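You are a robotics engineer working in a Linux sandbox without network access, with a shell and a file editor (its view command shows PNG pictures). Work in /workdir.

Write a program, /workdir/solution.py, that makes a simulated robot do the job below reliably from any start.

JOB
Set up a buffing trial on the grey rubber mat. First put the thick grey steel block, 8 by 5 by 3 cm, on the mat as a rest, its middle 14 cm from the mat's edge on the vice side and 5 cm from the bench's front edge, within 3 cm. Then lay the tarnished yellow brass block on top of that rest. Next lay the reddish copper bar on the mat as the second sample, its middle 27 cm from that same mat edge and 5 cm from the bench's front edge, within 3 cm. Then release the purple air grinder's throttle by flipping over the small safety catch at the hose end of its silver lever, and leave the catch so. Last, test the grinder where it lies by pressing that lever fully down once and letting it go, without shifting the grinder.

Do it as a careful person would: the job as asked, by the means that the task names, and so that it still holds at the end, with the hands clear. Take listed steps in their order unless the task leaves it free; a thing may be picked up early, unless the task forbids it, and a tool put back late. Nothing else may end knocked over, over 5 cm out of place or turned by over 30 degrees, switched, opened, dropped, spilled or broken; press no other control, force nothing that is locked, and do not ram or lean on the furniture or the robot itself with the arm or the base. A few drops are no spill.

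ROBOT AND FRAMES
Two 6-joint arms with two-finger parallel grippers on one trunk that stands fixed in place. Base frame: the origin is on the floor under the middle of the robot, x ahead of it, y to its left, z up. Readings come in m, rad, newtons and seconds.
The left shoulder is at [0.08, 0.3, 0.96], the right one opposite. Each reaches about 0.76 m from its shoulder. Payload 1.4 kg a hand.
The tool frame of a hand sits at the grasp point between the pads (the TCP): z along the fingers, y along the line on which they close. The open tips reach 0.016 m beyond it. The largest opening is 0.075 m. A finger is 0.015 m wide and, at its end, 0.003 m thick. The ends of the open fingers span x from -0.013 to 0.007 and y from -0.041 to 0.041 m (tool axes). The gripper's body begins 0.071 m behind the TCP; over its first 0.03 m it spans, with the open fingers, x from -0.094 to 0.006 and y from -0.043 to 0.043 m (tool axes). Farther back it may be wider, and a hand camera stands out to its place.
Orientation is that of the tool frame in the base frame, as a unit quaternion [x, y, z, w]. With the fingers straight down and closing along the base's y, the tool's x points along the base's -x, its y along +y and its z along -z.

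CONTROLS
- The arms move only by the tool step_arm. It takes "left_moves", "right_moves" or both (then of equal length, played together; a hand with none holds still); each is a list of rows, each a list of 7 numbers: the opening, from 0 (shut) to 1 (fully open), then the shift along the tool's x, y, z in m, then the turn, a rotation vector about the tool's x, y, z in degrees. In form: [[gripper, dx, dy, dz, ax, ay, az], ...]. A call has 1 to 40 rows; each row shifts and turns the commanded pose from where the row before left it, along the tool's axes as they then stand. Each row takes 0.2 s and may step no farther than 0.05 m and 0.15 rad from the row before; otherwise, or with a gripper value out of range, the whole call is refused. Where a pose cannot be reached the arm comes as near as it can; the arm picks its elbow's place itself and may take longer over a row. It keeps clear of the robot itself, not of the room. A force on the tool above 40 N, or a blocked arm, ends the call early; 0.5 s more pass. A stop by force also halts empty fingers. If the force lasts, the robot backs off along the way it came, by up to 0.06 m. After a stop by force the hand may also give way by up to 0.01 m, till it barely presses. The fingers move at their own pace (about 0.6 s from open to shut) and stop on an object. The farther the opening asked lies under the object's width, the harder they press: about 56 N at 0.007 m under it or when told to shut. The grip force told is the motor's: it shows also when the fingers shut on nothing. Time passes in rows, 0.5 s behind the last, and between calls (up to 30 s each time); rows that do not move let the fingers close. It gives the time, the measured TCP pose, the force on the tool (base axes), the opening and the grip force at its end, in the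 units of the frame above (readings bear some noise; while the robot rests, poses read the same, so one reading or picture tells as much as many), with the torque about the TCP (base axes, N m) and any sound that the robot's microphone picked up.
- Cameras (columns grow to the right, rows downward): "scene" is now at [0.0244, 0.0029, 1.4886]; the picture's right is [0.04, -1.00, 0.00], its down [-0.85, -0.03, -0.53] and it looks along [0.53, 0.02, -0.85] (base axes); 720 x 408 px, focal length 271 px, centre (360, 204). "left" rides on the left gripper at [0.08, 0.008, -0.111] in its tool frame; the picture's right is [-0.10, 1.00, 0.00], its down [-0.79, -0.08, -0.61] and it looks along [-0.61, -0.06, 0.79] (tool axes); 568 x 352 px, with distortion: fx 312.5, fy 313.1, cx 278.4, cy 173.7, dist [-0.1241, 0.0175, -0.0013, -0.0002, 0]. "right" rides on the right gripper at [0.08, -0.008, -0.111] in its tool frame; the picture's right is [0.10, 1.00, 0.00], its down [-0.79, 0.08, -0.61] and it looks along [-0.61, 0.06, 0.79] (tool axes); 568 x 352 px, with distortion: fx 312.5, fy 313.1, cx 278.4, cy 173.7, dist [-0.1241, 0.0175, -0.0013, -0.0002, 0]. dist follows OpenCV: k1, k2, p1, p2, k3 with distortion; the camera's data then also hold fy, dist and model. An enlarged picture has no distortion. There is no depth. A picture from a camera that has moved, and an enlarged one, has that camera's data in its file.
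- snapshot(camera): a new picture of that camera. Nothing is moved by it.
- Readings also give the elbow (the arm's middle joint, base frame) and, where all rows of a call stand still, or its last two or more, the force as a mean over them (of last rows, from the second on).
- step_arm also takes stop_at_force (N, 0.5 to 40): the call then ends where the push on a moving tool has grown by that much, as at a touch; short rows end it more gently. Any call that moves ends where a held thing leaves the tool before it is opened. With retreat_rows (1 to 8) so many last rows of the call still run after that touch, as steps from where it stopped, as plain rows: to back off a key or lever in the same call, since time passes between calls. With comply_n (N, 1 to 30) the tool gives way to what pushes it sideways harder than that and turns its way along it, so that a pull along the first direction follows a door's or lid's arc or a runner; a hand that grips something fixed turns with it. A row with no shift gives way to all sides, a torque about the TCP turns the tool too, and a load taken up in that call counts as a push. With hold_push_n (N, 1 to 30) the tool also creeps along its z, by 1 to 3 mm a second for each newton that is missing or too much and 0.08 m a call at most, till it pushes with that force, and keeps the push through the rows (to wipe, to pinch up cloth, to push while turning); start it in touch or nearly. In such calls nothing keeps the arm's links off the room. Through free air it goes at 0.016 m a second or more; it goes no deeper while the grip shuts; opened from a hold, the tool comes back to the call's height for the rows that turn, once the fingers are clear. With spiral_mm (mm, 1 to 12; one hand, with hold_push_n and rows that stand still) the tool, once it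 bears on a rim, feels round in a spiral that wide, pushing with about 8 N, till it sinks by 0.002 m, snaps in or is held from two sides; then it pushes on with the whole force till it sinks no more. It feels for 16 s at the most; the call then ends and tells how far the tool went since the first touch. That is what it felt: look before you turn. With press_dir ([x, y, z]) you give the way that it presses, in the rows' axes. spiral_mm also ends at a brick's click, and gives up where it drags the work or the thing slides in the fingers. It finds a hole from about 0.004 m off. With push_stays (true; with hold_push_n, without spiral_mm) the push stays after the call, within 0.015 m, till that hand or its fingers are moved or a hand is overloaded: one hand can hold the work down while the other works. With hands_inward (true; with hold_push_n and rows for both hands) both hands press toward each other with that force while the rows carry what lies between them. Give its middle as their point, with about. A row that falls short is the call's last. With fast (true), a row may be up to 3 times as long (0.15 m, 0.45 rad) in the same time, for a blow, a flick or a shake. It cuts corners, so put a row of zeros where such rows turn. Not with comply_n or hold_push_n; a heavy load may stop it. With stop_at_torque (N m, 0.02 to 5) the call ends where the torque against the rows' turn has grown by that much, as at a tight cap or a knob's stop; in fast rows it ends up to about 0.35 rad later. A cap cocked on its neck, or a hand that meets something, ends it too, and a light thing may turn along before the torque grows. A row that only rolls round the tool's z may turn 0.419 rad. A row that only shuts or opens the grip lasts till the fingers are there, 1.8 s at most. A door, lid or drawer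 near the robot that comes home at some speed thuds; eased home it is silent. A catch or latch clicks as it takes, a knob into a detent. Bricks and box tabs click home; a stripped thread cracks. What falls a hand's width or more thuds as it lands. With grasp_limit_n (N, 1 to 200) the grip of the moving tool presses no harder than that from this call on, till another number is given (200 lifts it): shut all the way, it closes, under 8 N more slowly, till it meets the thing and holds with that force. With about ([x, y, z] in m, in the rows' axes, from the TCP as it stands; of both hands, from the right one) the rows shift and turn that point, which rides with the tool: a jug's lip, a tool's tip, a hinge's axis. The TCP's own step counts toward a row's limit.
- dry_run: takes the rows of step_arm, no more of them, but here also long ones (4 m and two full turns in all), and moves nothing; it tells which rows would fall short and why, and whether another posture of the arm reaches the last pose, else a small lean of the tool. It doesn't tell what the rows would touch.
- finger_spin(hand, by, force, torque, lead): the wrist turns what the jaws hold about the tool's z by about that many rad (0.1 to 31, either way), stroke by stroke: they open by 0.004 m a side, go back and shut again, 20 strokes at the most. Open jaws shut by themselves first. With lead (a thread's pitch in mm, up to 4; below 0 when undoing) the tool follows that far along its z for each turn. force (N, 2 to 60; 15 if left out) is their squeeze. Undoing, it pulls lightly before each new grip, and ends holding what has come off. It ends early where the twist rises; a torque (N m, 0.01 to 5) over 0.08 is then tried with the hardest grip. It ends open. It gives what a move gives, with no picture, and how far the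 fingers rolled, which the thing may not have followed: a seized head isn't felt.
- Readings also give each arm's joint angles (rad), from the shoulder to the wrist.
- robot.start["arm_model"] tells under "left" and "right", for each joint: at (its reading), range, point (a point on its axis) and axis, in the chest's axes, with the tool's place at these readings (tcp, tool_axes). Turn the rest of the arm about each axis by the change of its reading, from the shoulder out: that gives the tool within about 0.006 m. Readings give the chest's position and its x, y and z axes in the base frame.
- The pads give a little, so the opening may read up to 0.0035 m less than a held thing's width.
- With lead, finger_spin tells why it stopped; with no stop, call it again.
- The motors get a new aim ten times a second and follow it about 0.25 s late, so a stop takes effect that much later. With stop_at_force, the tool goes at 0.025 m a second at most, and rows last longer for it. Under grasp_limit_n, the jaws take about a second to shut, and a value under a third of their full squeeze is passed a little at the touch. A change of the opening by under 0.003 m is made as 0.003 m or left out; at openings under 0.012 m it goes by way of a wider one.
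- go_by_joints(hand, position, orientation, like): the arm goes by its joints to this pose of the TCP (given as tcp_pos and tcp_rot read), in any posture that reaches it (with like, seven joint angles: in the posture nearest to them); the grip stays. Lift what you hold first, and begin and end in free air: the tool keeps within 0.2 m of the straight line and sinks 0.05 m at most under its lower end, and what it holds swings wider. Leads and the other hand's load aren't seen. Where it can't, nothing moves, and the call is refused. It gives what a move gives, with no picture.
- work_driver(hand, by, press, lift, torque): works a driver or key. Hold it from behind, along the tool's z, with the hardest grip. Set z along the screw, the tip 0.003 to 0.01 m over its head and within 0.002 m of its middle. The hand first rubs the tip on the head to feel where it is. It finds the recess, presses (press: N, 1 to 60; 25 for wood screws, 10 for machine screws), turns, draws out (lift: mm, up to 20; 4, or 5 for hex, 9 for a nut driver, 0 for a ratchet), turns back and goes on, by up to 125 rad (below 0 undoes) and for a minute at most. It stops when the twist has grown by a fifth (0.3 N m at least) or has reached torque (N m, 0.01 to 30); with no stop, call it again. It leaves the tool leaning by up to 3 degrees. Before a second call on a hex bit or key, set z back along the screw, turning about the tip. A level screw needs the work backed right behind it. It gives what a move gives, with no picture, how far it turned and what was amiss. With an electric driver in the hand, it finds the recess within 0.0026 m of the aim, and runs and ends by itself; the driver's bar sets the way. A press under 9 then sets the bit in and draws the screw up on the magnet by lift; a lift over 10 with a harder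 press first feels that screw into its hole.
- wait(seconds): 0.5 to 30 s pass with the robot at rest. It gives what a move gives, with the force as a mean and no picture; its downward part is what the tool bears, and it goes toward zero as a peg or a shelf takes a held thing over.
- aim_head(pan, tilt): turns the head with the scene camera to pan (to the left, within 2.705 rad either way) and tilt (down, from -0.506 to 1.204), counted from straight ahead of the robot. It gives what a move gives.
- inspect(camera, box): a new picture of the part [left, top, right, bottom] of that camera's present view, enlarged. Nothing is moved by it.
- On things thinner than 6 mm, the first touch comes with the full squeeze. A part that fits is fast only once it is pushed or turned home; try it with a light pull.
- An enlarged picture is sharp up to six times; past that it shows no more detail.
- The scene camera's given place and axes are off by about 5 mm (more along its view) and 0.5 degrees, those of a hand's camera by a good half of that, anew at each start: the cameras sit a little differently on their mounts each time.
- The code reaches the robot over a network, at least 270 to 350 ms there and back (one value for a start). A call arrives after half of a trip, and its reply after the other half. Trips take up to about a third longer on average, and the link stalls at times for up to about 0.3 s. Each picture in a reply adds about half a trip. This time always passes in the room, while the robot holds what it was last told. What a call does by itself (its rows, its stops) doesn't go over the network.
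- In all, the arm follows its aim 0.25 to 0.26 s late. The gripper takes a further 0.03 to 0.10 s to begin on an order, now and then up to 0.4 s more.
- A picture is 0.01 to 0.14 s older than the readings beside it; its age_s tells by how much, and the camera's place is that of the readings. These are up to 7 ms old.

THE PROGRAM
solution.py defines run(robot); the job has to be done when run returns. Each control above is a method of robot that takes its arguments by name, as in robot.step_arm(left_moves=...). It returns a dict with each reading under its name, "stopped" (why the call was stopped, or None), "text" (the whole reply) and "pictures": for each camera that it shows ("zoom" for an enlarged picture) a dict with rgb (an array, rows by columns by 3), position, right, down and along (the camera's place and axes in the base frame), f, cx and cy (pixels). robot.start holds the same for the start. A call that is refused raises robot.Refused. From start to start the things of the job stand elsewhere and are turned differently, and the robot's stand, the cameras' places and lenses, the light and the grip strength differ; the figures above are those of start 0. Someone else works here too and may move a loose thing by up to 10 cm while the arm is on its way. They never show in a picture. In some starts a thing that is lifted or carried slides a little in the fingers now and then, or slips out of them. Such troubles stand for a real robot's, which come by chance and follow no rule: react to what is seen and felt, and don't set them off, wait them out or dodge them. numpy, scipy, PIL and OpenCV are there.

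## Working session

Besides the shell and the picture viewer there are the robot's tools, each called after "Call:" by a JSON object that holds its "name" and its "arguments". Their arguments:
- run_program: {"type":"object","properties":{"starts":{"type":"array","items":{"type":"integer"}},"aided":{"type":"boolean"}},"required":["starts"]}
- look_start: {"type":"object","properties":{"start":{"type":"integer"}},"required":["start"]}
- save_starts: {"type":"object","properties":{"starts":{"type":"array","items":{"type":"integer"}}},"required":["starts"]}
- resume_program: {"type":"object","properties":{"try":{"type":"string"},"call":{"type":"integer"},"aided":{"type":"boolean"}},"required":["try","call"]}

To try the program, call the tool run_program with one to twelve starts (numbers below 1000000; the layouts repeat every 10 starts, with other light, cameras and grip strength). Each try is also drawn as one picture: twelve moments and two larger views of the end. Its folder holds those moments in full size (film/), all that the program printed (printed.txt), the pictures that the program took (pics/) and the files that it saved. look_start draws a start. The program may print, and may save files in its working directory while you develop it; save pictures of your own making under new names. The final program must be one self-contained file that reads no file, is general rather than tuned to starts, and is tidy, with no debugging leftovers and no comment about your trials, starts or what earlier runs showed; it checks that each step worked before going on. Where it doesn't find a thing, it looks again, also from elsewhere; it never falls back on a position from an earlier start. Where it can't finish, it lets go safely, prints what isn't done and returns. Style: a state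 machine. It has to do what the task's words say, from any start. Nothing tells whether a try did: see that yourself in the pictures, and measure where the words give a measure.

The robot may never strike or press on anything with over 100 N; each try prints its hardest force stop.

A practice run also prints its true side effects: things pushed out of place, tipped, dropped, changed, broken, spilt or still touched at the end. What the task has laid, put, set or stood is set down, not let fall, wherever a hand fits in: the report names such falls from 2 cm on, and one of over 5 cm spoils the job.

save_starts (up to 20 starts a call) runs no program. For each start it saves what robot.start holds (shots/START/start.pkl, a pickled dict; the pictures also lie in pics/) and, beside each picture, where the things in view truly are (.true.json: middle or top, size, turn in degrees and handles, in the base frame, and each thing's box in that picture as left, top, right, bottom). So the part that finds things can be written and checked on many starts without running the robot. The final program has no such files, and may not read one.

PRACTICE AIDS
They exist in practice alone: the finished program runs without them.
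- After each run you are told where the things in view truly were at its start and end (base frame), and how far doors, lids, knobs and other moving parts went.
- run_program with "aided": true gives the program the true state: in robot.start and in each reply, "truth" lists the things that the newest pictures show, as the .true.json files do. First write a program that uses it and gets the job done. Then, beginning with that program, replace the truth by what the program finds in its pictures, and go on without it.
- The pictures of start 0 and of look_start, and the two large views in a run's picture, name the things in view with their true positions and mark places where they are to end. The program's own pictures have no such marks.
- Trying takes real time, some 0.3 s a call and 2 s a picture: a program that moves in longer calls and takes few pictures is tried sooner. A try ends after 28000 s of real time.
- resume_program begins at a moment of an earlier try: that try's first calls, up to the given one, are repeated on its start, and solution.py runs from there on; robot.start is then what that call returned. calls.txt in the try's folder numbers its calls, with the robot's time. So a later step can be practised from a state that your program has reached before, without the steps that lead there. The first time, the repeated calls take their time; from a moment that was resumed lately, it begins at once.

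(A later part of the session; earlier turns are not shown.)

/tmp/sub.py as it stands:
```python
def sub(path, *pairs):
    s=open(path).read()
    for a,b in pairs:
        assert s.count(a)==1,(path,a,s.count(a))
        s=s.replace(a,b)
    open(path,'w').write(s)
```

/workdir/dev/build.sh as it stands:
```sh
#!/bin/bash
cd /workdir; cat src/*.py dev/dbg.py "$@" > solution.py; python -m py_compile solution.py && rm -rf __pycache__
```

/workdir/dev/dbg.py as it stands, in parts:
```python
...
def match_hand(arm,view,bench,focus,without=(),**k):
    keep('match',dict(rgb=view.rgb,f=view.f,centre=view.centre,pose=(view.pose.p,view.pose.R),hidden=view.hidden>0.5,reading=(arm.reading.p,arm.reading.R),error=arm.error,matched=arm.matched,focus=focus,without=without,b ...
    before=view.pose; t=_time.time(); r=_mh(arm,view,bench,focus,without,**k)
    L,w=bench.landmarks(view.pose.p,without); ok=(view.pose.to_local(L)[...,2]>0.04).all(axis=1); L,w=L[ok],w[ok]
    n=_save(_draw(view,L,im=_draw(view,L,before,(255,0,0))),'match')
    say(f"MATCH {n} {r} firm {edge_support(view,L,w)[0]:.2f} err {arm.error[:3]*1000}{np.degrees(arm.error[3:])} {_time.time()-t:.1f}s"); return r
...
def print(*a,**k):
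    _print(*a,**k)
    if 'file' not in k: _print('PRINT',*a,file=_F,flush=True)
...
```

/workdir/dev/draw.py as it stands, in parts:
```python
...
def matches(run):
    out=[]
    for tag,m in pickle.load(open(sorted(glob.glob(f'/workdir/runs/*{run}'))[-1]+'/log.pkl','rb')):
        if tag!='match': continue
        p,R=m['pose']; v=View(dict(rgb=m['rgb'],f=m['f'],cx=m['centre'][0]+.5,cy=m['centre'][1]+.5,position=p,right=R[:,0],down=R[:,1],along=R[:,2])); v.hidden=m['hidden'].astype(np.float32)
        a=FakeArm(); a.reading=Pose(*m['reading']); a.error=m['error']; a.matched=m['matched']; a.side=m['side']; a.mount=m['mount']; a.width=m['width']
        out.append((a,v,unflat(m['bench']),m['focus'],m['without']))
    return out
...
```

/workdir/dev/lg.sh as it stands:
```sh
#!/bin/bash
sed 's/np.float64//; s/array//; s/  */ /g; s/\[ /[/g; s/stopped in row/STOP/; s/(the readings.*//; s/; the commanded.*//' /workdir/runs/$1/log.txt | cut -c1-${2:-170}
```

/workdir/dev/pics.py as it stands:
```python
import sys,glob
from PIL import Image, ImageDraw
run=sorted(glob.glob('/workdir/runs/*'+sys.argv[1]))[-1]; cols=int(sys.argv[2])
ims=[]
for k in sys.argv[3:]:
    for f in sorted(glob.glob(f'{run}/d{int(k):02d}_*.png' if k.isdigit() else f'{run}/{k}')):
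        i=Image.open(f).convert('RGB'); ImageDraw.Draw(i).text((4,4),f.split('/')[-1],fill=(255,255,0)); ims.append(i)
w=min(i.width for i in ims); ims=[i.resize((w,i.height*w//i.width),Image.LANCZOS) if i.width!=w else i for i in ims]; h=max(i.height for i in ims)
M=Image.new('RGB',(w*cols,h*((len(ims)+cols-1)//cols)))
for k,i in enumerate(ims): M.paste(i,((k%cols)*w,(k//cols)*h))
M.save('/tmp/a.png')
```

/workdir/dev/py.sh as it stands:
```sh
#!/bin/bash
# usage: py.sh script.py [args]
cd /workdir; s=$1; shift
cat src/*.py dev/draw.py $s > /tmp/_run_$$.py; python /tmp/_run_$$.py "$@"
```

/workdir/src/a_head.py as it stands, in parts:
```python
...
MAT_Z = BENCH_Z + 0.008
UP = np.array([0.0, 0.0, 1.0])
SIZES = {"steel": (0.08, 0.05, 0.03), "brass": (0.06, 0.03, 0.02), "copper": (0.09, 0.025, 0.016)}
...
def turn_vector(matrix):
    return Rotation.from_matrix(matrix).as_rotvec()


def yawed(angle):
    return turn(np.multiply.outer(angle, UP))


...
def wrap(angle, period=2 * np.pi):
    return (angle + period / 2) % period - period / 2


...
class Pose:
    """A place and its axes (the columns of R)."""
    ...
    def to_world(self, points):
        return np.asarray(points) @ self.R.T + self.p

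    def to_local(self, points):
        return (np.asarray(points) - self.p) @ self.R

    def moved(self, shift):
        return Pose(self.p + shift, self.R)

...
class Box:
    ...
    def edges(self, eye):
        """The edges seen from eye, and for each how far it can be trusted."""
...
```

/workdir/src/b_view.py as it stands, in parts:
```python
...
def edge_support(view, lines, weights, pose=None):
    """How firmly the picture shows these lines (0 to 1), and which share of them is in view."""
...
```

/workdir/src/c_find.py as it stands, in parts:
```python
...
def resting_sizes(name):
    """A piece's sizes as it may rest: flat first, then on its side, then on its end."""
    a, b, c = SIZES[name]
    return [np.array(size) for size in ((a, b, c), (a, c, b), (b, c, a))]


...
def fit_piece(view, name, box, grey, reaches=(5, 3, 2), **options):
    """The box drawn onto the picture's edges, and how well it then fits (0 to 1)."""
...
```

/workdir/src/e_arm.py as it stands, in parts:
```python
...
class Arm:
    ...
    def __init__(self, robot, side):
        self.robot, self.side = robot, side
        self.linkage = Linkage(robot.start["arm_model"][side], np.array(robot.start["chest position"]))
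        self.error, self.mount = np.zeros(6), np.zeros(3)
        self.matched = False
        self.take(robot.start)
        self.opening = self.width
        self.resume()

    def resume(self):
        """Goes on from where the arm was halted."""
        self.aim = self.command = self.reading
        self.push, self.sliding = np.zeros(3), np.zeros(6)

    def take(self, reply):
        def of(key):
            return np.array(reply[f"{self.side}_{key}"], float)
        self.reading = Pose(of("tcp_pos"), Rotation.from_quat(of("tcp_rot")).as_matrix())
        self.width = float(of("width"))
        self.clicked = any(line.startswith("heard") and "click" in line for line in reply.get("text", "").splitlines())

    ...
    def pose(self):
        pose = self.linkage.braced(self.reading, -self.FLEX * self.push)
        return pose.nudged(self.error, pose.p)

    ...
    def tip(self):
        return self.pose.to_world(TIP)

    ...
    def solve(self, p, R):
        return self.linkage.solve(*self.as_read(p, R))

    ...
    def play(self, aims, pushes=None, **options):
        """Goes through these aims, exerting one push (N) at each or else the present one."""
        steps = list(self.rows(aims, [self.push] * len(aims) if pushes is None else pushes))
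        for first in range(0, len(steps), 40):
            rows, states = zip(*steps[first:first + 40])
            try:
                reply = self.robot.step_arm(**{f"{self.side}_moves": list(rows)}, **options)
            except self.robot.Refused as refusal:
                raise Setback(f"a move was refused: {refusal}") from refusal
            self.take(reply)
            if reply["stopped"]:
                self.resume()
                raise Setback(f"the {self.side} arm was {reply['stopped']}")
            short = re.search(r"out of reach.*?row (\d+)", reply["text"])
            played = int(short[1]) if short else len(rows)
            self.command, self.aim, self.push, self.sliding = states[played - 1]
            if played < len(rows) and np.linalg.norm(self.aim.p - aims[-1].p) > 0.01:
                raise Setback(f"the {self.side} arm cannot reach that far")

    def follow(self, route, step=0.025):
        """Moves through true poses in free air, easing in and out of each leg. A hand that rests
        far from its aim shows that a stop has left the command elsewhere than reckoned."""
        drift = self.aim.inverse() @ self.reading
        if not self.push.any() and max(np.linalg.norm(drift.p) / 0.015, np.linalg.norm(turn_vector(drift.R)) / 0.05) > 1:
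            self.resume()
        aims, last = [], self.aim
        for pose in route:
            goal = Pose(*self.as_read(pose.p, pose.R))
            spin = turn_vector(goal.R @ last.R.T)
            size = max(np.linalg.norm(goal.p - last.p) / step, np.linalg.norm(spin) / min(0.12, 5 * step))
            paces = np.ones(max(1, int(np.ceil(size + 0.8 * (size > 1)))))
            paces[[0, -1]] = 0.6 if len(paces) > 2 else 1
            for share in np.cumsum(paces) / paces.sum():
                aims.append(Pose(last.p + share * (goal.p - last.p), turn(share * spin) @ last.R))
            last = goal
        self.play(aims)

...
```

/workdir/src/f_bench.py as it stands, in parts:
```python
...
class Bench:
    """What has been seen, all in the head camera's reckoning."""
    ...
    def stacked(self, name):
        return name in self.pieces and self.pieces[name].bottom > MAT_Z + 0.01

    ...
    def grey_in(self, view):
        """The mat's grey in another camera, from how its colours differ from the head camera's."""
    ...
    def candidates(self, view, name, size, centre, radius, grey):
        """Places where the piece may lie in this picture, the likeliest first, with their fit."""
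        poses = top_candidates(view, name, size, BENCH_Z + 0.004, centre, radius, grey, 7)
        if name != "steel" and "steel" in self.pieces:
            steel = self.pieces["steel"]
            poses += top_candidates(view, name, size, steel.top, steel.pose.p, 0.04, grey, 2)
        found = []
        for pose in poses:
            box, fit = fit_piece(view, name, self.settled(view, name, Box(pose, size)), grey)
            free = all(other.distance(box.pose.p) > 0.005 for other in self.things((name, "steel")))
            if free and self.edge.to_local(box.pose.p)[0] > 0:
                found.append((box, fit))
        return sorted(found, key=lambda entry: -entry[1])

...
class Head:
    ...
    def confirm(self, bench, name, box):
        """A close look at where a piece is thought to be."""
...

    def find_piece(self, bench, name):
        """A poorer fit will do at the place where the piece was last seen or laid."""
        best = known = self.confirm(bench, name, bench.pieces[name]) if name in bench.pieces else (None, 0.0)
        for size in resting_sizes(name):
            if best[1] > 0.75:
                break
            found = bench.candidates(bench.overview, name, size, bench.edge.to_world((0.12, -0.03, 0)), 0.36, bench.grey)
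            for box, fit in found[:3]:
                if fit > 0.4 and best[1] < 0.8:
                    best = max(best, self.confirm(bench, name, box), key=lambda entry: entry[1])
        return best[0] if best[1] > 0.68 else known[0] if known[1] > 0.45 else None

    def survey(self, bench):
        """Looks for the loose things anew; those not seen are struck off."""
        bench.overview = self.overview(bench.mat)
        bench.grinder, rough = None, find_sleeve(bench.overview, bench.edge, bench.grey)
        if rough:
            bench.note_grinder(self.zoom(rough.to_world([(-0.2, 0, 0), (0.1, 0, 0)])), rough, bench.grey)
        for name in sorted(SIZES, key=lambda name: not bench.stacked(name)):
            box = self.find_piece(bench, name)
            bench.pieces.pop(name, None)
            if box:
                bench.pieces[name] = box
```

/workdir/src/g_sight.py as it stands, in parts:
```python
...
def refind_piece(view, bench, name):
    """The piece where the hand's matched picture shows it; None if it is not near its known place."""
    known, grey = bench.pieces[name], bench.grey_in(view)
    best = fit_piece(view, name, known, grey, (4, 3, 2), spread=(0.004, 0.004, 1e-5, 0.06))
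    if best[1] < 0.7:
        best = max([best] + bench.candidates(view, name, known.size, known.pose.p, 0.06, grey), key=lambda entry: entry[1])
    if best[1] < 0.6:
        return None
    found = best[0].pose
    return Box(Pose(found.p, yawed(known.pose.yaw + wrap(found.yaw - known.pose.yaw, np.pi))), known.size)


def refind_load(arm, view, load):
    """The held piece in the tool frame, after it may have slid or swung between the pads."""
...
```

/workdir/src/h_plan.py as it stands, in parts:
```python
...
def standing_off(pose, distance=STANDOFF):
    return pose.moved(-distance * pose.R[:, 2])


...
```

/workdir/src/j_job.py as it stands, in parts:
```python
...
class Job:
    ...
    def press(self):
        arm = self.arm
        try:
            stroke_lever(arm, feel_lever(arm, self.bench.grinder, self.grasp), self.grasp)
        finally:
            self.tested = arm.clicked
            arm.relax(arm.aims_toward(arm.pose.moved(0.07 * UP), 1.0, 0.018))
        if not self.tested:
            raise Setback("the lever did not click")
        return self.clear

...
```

```bash
cd /workdir && python dev/pics.py 031_start46 2 4 6 && cp /tmp/a.png /tmp/b.png && python dev/pics.py 031_start32 2 15 22 && python -c "
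from PIL import Image
a,b=Image.open('/tmp/b.png'),Image.open('/tmp/a.png'); M=Image.new('RGB',(a.width,a.height+b.height)); M.paste(a,(0,0)); M.paste(b,(0,a.height)); M.save('/tmp/a.png')"; sed -n '105,174p' src/c_find.py; sed -n '63,152p' src/b_view.py
```

```text
def resting_sizes(name):
    """A piece's sizes as it may rest: flat first, then on its side, then on its end."""
    a, b, c = SIZES[name]
    return [np.array(size) for size in ((a, b, c), (a, c, b), (b, c, a))]


def top_candidates(view, name, size, level, centre, radius, grey, count=5):
    """The poses at which a top face of this size and colour shows best."""
    step = 0.0015
    ticks = np.arange(-radius - 0.05, radius + 0.05, step)
    cells = np.rint(size[:2] / step).astype(int)
    found = []
    for yaw in np.radians(np.arange(0, 90, 6)):
        frame = flat_pose(*centre[:2], level + size[2], yaw)
        grid = level_grid(frame, ticks, ticks)
        pixels = view.project(grid)
        tones = cv2.GaussianBlur(sample(view.tones, pixels), (0, 0), 0.8)
        colour = (likeness(tones, name, grey) * view.shows(pixels)).astype(np.float32)
        slopes = [np.gradient(tones * np.float32([1, 2.5, 2]), axis=axis) for axis in (0, 1)]
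        for quarter, shape in enumerate((cells, cells[::-1])):
            sides = []
            for axis in (0, 1):
                window = np.ones(2, int)
                window[axis] = shape[1 - axis] // 3
                firm = firmness(cv2.blur(slopes[axis], tuple(window.tolist())) * 0.7)
                window[axis] = 2 * shape[1 - axis] // 3
                firm = ndimage.maximum_filter1d(cv2.blur(firm, tuple(window.tolist())), 3, axis=axis)
                sides += [np.roll(firm, sign * (shape[axis] // 2), axis) for sign in (-1, 1)]
            inner = cv2.blur(colour, tuple((shape[::-1] - 3).tolist()))
            score = (np.mean(sides, axis=0) + np.sort(sides, axis=0)[1]) * (0.15 + inner)
            score *= np.hypot(ticks[:, None], ticks) < radius
            for _ in range(2):
                i, j = np.unravel_index(score.argmax(), score.shape)
                place = grid[i, j] - UP * size[2] / 2
                found.append((score[i, j], Pose(place, yawed(yaw + quarter * np.pi / 2))))
                score[max(i - 12, 0):i + 12, max(j - 12, 0):j + 12] = 0
    chosen = []
    for _, pose in sorted(found, key=lambda entry: -entry[0]):
        if all(np.linalg.norm(pose.p - other.p) > 0.008 or abs(wrap(pose.yaw - other.yaw, np.pi)) > 0.25
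               for other in chosen):
            chosen.append(pose)
    return chosen[:count]


def colour_support(view, name, box, grey):
    """How much of the box's outline the piece's colour fills, and how much it spills around it."""
    hull = cv2.convexHull(view.project(box.corners()).astype(np.float32))[:, 0]
    rim = np.concatenate([np.linspace(a, b, 6, endpoint=False) for a, b in zip(hull, np.roll(hull, 1, 0))])
    middle = view.project(box.pose.p)
    shares = []
    for scales in ((0.25, 0.5, 0.7, 0.85), (1.2, 1.35)):
        pixels = middle + np.array(scales)[:, None, None] * (rim - middle)
        shown = view.shows(pixels)
        shares.append((likeness(sample(view.tones, pixels), name, grey) * shown).sum() / max(shown.sum(), 1))
    return shares


def fit_piece(view, name, box, grey, reaches=(5, 3, 2), **options):
    """The box drawn onto the picture's edges, and how well it then fits (0 to 1)."""
    shape = Box(flat_pose(0, 0, 0, 0), box.size)
    pose, firm, seen = fit_flat(view, box.pose, shape.edges, reaches, **options)
    box = Box(pose, box.size)
    lines, _ = box.edges(view.pose.p)
    on_top = lines[..., 2].min(axis=1) > box.pose.p[2]
    firm = max(firm, edge_support(view, lines, np.where(on_top, 1.0, 0.3))[0])
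    inside, around = colour_support(view, name, box, grey)
    spill = 0.0 if name == "steel" else around
    return box, firm * min(1.0, seen / 0.6) * min(1.0, 0.4 + 1.5 * inside) * (1 - 0.6 * spill)
def sample(image, pixels):
    """The image's values at any array of pixel places."""
    flat = np.asarray(pixels, np.float32).reshape(-1, 2)
    count = len(flat)
    grid = np.resize(flat, (-(-count // 1024), 1024, 2)) if count > 1024 else flat[None]
    values = cv2.remap(image, grid, None, cv2.INTER_LINEAR, borderMode=cv2.BORDER_REPLICATE)
    return values.reshape((-1,) + image.shape[2:])[:count].reshape(np.shape(pixels)[:-1] + image.shape[2:])


def firmness(slope):
    """0 for no edge, near 1 for a clear one."""
    strength = (slope ** 2).sum(axis=-1)
    return strength / (strength + 0.03 ** 2)


def trace_edge(view, ends, reach):
    """Seeks the straight edge near a line of pixels: two points on it, as shares of the line and
    pixels, its normal and its firmness; None if too little of the line is in view."""
    length = np.linalg.norm(ends[1] - ends[0])
    if not 5 < length < 5000:
        return None
    shares = np.linspace(0, 1, int(np.clip(length / 2, 8, 60)))
    normal = (ends[1] - ends[0])[::-1] * (-1, 1) / length
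    points = ends[0] + shares[:, None] * (ends[1] - ends[0])
    seen = view.shows(points)
    if seen.sum() < 6:
        return None
    shares, points = shares[seen], points[seen]
    offsets = np.arange(-2 * reach, 2 * reach + 1) / 2
    slopes = view.slope_across(points[:, None] + offsets[:, None] * normal, normal)
    first, last = np.meshgrid(*[np.arange(len(offsets))] * 2, indexing="ij")
    blend = (shares - shares[0]) / (shares[-1] - shares[0])
    index = np.rint(first[..., None] * (1 - blend) + last[..., None] * blend).astype(int)
    along = slopes[np.arange(len(points)), index]
    parts = np.stack([part.mean(axis=2) for part in np.array_split(along, 3, axis=2)], axis=2)
    size = np.sqrt(np.linalg.norm(parts, axis=-1)).mean(axis=-1)
    size *= 1 - 0.15 * (offsets[first] ** 2 + offsets[last] ** 2) / reach ** 2
    size[np.abs(offsets[first] - offsets[last]) > 1 + 0.15 * length * (shares[-1] - shares[0])] = 0
    i, j = np.unravel_index(size.argmax(), size.shape)
    found = np.array([points[0] + offsets[i] * normal, points[-1] + offsets[j] * normal])
    cover = min(1.0, length * (shares[-1] - shares[0]) / 40)
    return shares[[0, -1]], found, normal, firmness(parts[i, j]).mean() * np.sqrt(cover)


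def fit_edges(view, lines, weights, camera_at, spread, start, reaches):
    """Finds the parameters for which the camera pose camera_at(parameters) lays the 3D lines on
    the picture's edges; spread is how far each may be expected to lie from zero."""
    state = np.array(start, float)
    for reach in reaches:
        pose = camera_at(state)
        points, pixels, normals, trust = [], [], [], []
        for line, weight in zip(lines, weights):
            traced = trace_edge(view, view.project(line, pose), reach)
            if traced:
                shares, found, normal, firm = traced
                depth = pose.to_local(line)[:, 2]
                shares = shares / depth[1] / (shares / depth[1] + (1 - shares) / depth[0])
                points += list(line[0] + shares[:, None] * (line[1] - line[0]))
                pixels += list(found)
                normals += [normal] * 2
                trust += [weight * firm] * 2
        if not points:
            break
        points, pixels, normals, trust = map(np.array, (points, pixels, normals, trust))
        soft = max(0.8, reach / 3)

        def misses(scaled):
            off = ((view.project(points, camera_at(scaled * spread)) - pixels) * normals).sum(axis=1)
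            off = np.sign(off) * soft * np.sqrt(np.log1p((off / soft) ** 2))
            return np.r_[off * trust / 0.6, scaled]

        state = least_squares(misses, state / spread, method="lm", max_nfev=120).x * spread
    return state


def edge_support(view, lines, weights, pose=None):
    """How firmly the picture shows these lines (0 to 1), and which share of them is in view."""
    firm = seen = whole = 0.0
    for ends, weight in zip(view.project(lines, pose), weights):
        length = np.linalg.norm(ends[1] - ends[0])
        points = np.linspace(ends[0], ends[1], 12)
        normal = (ends[1] - ends[0])[::-1] * (-1, 1) / max(length, 1e-6)
        slopes = view.slope_across(points + np.array([-1, 0, 1])[:, None, None] * normal, normal)
        shown = view.shows(points).reshape(3, 4).all(axis=1)
        best = firmness(slopes.reshape(3, 3, 4, 3).mean(axis=2)).max(axis=0)
        firm += weight * length * (best * shown).mean()
        seen += weight * length * shown.mean()
        whole += weight * length
    return firm / max(seen, 1e-6), seen / max(whole, 1e-6)
```

View /tmp/a.png

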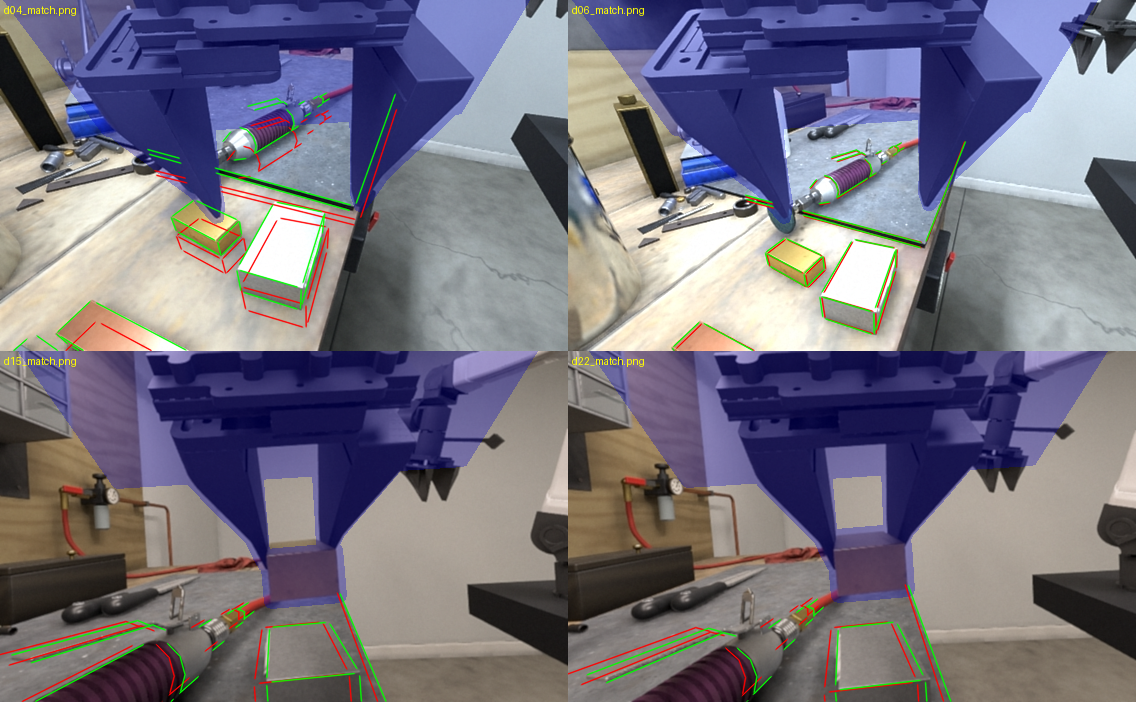

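```bash
cd /workdir && cat > /tmp/t2.py <<'E'
rng=np.random.default_rng(0)
Bench.grey_in=lambda self,view:self.grey
pos=[];neg=[]
for run in ['031_start32','031_start46','031_start44','031_start3','031_start31']:
    for i,(a,v,b,focus,without) in enumerate(matches(run)):
        a.linkage=None
        class A: pose=Pose(a.reading.p+a.error[:3],a.reading.R); error=a.error; matched=a.matched
        names=[n for n,x in b.pieces.items() if n not in without and np.linalg.norm((x.pose.p-focus)[:2])<0.002]
        if not names: continue
        if not match_hand(A,v,b,focus,without): continue
        n=names[0]; k=b.pieces[n]
        def f(k):
            box,fit=fit_piece(v,n,k,b.grey,(4,3,2),spread=(0.004,0.004,1e-5,0.06))
            return fit,edge_support(v,*box.edges(v.pose.p))[0]
        r=f(k)
        if r[0]<0.72: print(run,i,n,bool(without),np.round(r,2))
        pos.append(r)
        for _ in range(6):
            an=rng.uniform(0,6.28); d=rng.uniform(0.02,0.1)
            neg.append((*f(Box(k.pose.moved(d*np.array([np.cos(an),np.sin(an),0])),k.size)),d))
neg=np.array(neg); print(len(pos),len(neg),np.percentile(neg[:,0],[50,80,90,95,99,100]).round(2),np.percentile(neg[:,1],[50,80,90,95,99,100]).round(2))
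print(neg[neg[:,0]>0.42].round(2))
E
time dev/py.sh /tmp/t2.py
```

```text
031_start32 0 steel False [0.6  0.91]
031_start32 1 steel False [0.44 0.94]
031_start32 4 brass False [0.45 0.48]
031_start32 7 steel True [0.31 0.34]
031_start32 11 steel True [0.58 0.5 ]
031_start32 15 steel True [0.59 0.5 ]
031_start32 19 steel True [0.55 0.48]
031_start46 6 steel False [0.72 0.83]
031_start46 10 steel True [0.72 0.87]
031_start44 4 brass False [0.09 0.18]
60 360 [0.2  0.31 0.4  0.52 0.77 0.87] [0.35 0.53 0.62 0.73 0.85 0.97]
[[0.46 0.74 0.05]
 [0.46 0.47 0.02]
 [0.71 0.71 0.06]
 [0.5  0.5  0.06]
 [0.45 0.44 0.04]
 [0.46 0.64 0.06]
 [0.83 0.9  0.05]
 [0.52 0.56 0.03]
 [0.6  0.68 0.05]
 [0.79 0.86 0.03]
 [0.46 0.47 0.02]
 [0.45 0.68 0.06]
 [0.53 0.85 0.08]
 [0.59 0.73 0.03]
 [0.69 0.81 0.03]
 [0.49 0.49 0.03]
 [0.58 0.65 0.1 ]
 [0.45 0.46 0.03]
 [0.42 0.39 0.06]
 [0.53 0.56 0.05]
 [0.75 0.72 0.02]
 [0.78 0.83 0.02]
 [0.67 0.56 0.04]
 [0.62 0.62 0.02]
 [0.46 0.59 0.03]
 [0.7  0.83 0.03]
 [0.52 0.59 0.05]
 [0.71 0.44 0.08]
 [0.48 0.55 0.04]
 [0.87 0.83 0.02]
 [0.49 0.49 0.06]
 [0.52 0.52 0.06]
 [0.69 0.82 0.02]
 [0.72 0.82 0.02]]
real	1m33.681s
user	1m33.441s
sys	0m0.348s
```

```bash
cd /workdir && PYTHONPATH=/tmp python - <<'E'
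from sub import sub
s=open('src/f_bench.py').read()
a=s.index('    def find_piece(self, bench, name):'); b=s.index('    def survey(self, bench):')
s=s[:a]+'''    def find_piece(self, bench, name):
        """The piece's likeliest place; a poorer fit will do at or near the one last known."""
        known = bench.pieces.get(name)

        def rated(box):
            box, fit = self.confirm(bench, name, box)
            moved = np.linalg.norm(box.pose.p - known.pose.p) if known else 1.0
            return fit + np.interp(moved, (0.012, 0.02, 0.11, 0.16), (0.22, 0.12, 0.12, 0.0)), box

        areas = [(size, bench.edge.to_world((0.12, -0.03, 0)), 0.36) for size in resting_sizes(name)]
        best = rated(known) if known else (0.0, None)
        if best[0] < 1.02:
            for size, centre, radius in ([(known.size, known.pose.p, 0.11)] if known else []) + areas:
                for box, fit in bench.candidates(bench.overview, name, size, centre, radius, bench.grey)[:3]:
                    if fit > 0.4 and best[0] < 1.02:
                        best = max(best, rated(box), key=lambda entry: entry[0])
                if best[0] > 0.78:
                    break
        return best[1] if best[0] > 0.68 else None

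'''+s[b:]
open('src/f_bench.py','w').write(s)
sub('src/f_bench.py',
('''        for name in sorted(SIZES, key=lambda name: not bench.stacked(name)):
''','''        for name in filter(bench.stacked, SIZES):
            bench.pieces[name], _ = self.confirm(bench, name, bench.pieces[name])
        for name in SIZES:
'''),
('''            if free and self.edge.to_local(box.pose.p)[0] > 0:''','''            if free and 0 < self.edge.to_local(box.pose.p)[0] < 0.29:'''))
sub('src/g_sight.py',
('''    """The piece where the hand's matched picture shows it; None if it is not near its known place."""
    known, grey = bench.pieces[name], bench.grey_in(view)
    best = fit_piece(view, name, known, grey, (4, 3, 2), spread=(0.004, 0.004, 1e-5, 0.06))
    if best[1] < 0.7:
        best = max([best] + bench.candidates(view, name, known.size, known.pose.p, 0.06, grey), key=lambda entry: entry[1])
    if best[1] < 0.6:
        return None
    found = best[0].pose
    return Box(Pose(found.p, yawed(known.pose.yaw + wrap(found.yaw - known.pose.yaw, np.pi))), known.size)
''','''    """The piece where the hand's matched picture shows it; None if it is not near its known place.
    In glare or shade a faint outline there will do, as long as it shows nowhere else."""
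    known, grey = bench.pieces[name], bench.grey_in(view)
    box, fit = fit_piece(view, name, known, grey, (4, 3, 2), spread=(0.004, 0.004, 1e-5, 0.06))
    if fit < 0.85:
        others = bench.candidates(view, name, known.size, known.pose.p, 0.07, grey)
        if others and others[0][1] > max(fit + 0.1, 0.65):
            box, fit = others[0]
    if fit < 0.55:
        return known if fit > 0.3 else None
    return Box(Pose(box.pose.p, yawed(known.pose.yaw + wrap(box.pose.yaw - known.pose.yaw, np.pi))), known.size)
'''))
E
sed -n '100,200p' src/h_plan.py; dev/lg.sh 031_start46 260 | grep -B3 -A3 "cannot reach" | head -12
```

```text
def slant_cost(grip, size):
    slack = (grip.opening(size) - grip.span(size)) / 2
    tight = (max(0.01 - slack, 0) / 0.0025) ** 2 if slack > 0.0055 else np.inf
    return tight + ((grip.tilt - 0.55) / 0.5) ** 2 + (grip.skew / 0.19) ** 2 + (grip.lean / 0.1) ** 2


def grip_costs(bench, name, grip, boxes):
    """How awkward it is to hold the piece in this grip at each of the boxes; inf if unsafe."""
    size = boxes[0].size
    p, R = grip.poses(bench, boxes)
    sag = grip.arm.linkage.sag(*grip.arm.as_read(p + LIFT * UP, R), WEIGHTS[name])
    without = (name, "steel") if boxes[0].bottom > MAT_Z + 0.01 else (name,)
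    return (contact_costs(grip.arm, bench, p, R, grip.opening(size), without)
            + np.where(sag < MOST_SAG, (np.maximum(sag - 0.08, 0) / 0.01) ** 2, np.inf) + slant_cost(grip, size))


def best_pick(bench, name, grip):
    """The cost and the slant at which this grip takes up the piece best."""
    source, best = bench.pieces[name], (np.inf, grip)
    if grip.arm.solve(*grip.poses(bench, [source]))[0][0] < -0.07:
        return best
    for slack, (skew, lean) in itertools.product(SLACKS, SLANTS):
        slanted = Grip(grip.arm, grip.quarter, grip.tilt, skew, lean, slack)
        if slant_cost(slanted, source.size) >= best[0]:
            continue
        cost = grip_costs(bench, name, slanted, [source])[0]
        if lean and cost < best[0]:
            level = grip.pose(bench, slanted.squared(source))
            cost += reach_costs(grip.arm.solve(level.p + LIFT * UP, level.R)[0])
        if cost < best[0]:
            best = cost, slanted
    return best


def room_costs(bench, name, boxes):
    """How tight each box lies to the other things and to the bench's front edge."""
    things = bench.things((name, "steel") if boxes[0].bottom > MAT_Z + 0.01 else (name,))
    costs = []
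    for box in boxes:
        points = box_balls(box)[:, :3]
        gap = min(other.distance(points).min() for other in things)
        front = bench.edge.to_local(points)[:, 0].min()
        costs.append(np.inf if gap < 0.004 else (max(0.025 - gap, 0) / 0.009) ** 2 + (max(0.02 - front, 0) / 0.008) ** 2)
    return np.array(costs)


def lying(size, place, level, yaws):
    return [Box(flat_pose(*place[:2], level + size[2] / 2, yaw), size) for yaw in yaws]


def goal_boxes(bench, name):
    """The piece at its goal, turned every way, and what speaks against each."""
    size, yaws = bench.pieces[name].size, np.radians(np.arange(0, 360, 7.5))
    if name == "brass":
        steel = bench.pieces["steel"]
        boxes = lying(size, steel.pose.p, steel.top, steel.pose.yaw + yaws)
        return boxes, room_costs(bench, name, boxes) + 4 * np.sin(yaws) ** 2
    boxes = lying(size, bench.goal(name), MAT_Z, bench.edge.yaw + yaws)
    for box in boxes:
        overhang = 0.01 - bench.edge.to_local(box.corners())[:, 0].min()
        box.pose = box.pose.moved(max(overhang, 0) * bench.edge.R[:, 0])
    return boxes, room_costs(bench, name, boxes)


def spare_boxes(bench, name):
    """Free places where the piece can wait, clear of the mat's side edge."""
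    size, boxes = bench.pieces[name].size, []
    for x, y in itertools.product((0.05, 0.085), (0.14, 0.09, 0.045, -0.035, -0.06, -0.21, -0.3)):
        place = bench.edge.to_world((x, y, 0))
        boxes += lying(size, place, float(bench.level(place)), np.radians(np.arange(0, 360, 15)))
    boxes = [box for box in boxes if not np.ptp(bench.level(box.corners()))]
    costs = room_costs(bench, name, boxes)
    return [box for box, cost in zip(boxes, costs) if cost < 8], costs[costs < 8]


def plan_move(bench, arms, takers, name, retries, aside=False):
    """The best way for one of the takers to bring a piece to its goal; or else to a spare place,
    from which one of the arms can bring it there."""
    source = bench.pieces[name]
    grips = [Grip(arm, quarter, tilt) for arm in arms for quarter in range(4) for tilt in TILTS
             if source.size[1 - quarter % 2] < FULL_OPENING]
    picks, slanted = zip(*(best_pick(bench, name, grip) if grip.arm in takers else (np.inf, grip) for grip in grips))
    picks = varied(np.array(picks), 2 * retries)[:, None]
    targets, costs = goal_boxes(bench, name)
    puts = np.array([grip_costs(bench, name, grip, targets) for grip in grips]) + costs
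    total = picks + puts + (np.inf if aside else 0)
    if total.min() > 10:
        stops, costs = spare_boxes(bench, name)
        if stops:
            table = np.array([grip_costs(bench, name, grip, stops) for grip in grips])
            onward = 0 if aside else (table + puts.min(axis=1)[:, None]).min(axis=0)
            relay = picks + table + costs + onward
            if relay.min() + 4 < total.min():
                total, targets = relay, stops
    if not np.isfinite(total.min()):
        raise Setback(f"no safe way was found to move the {name}")
    grip, target = np.unravel_index(total.argmin(), total.shape)
    return Move(name, slanted[grip], source, targets[target])

PRINT reach: the steel is no longer where it was
 t 55.9 l relax<recover n2 p[482.6 187.9 992.4] lag[-0.3 1.4 1.3][-0.1 -0.2 0.2] w75.0 T[498. 153. 895.]
 t 57.8 l follow<park n7 p[500.9 190.4 1035.7] lag[23.4 -10.5 -16.7][-1.2 -5.9 -0.1] w75.0 left hand out of reach, approached as far as the arm can: row 5 (row 5: joint 4 at its end (1 is at the shoulder); short by 0.006 m and 0.0 rad) T[498. 153. 895.]
PRINT clear: the left arm cannot reach that far
 t 59.0 l relax<recover n2 p[501. 190.4 1035.7] lag[22.1 -6.8 -0.9][-1.3 -5.9 -0.1] w75.0 T[498. 153. 895.]
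 t 64.9 l follow<travel n20 p[171.4 497.3 1083.1] lag[-20.1 6.9 30.3][0.9 6. 0. ] w75.0 T[498. 153. 895.]
 confirm steel 0.88 [0. 0. 0.]
```

```bash
cd /workdir && PYTHONPATH=/tmp python - <<'E'
from sub import sub
sub('src/e_arm.py',
('''        self.matched = False
        self.take(robot.start)''','''        self.matched = self.halted = False
        self.take(robot.start)'''),
('''            if reply["stopped"]:
                self.resume()
''','''            if reply["stopped"]:
                self.halted = True
                self.resume()
'''),
('''        if not self.push.any() and max(np.linalg.norm(drift.p) / 0.015, np.linalg.norm(turn_vector(drift.R)) / 0.05) > 1:
''','''        astray = np.linalg.norm(drift.p) > 0.015 or np.linalg.norm(turn_vector(drift.R)) > 0.05
        if self.halted and astray and not self.push.any():
'''))
sub('src/j_job.py',
('''        arm = self.arm
        if arm.tip[2] < MAT_Z + 0.1:
            arm.follow([standing_off(arm.pose, 0.05).moved(0.012 * UP)], 0.012)
''','''        arm = self.arm
        back = standing_off(arm.pose, 0.05).moved(0.012 * UP)
        if arm.tip[2] < MAT_Z + 0.1 and arm.solve(back.p, back.R)[0] > 0.002:
            arm.follow([back], 0.012)
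'''))
E
dev/build.sh dev/trace.py
```

```text
(no output)
```

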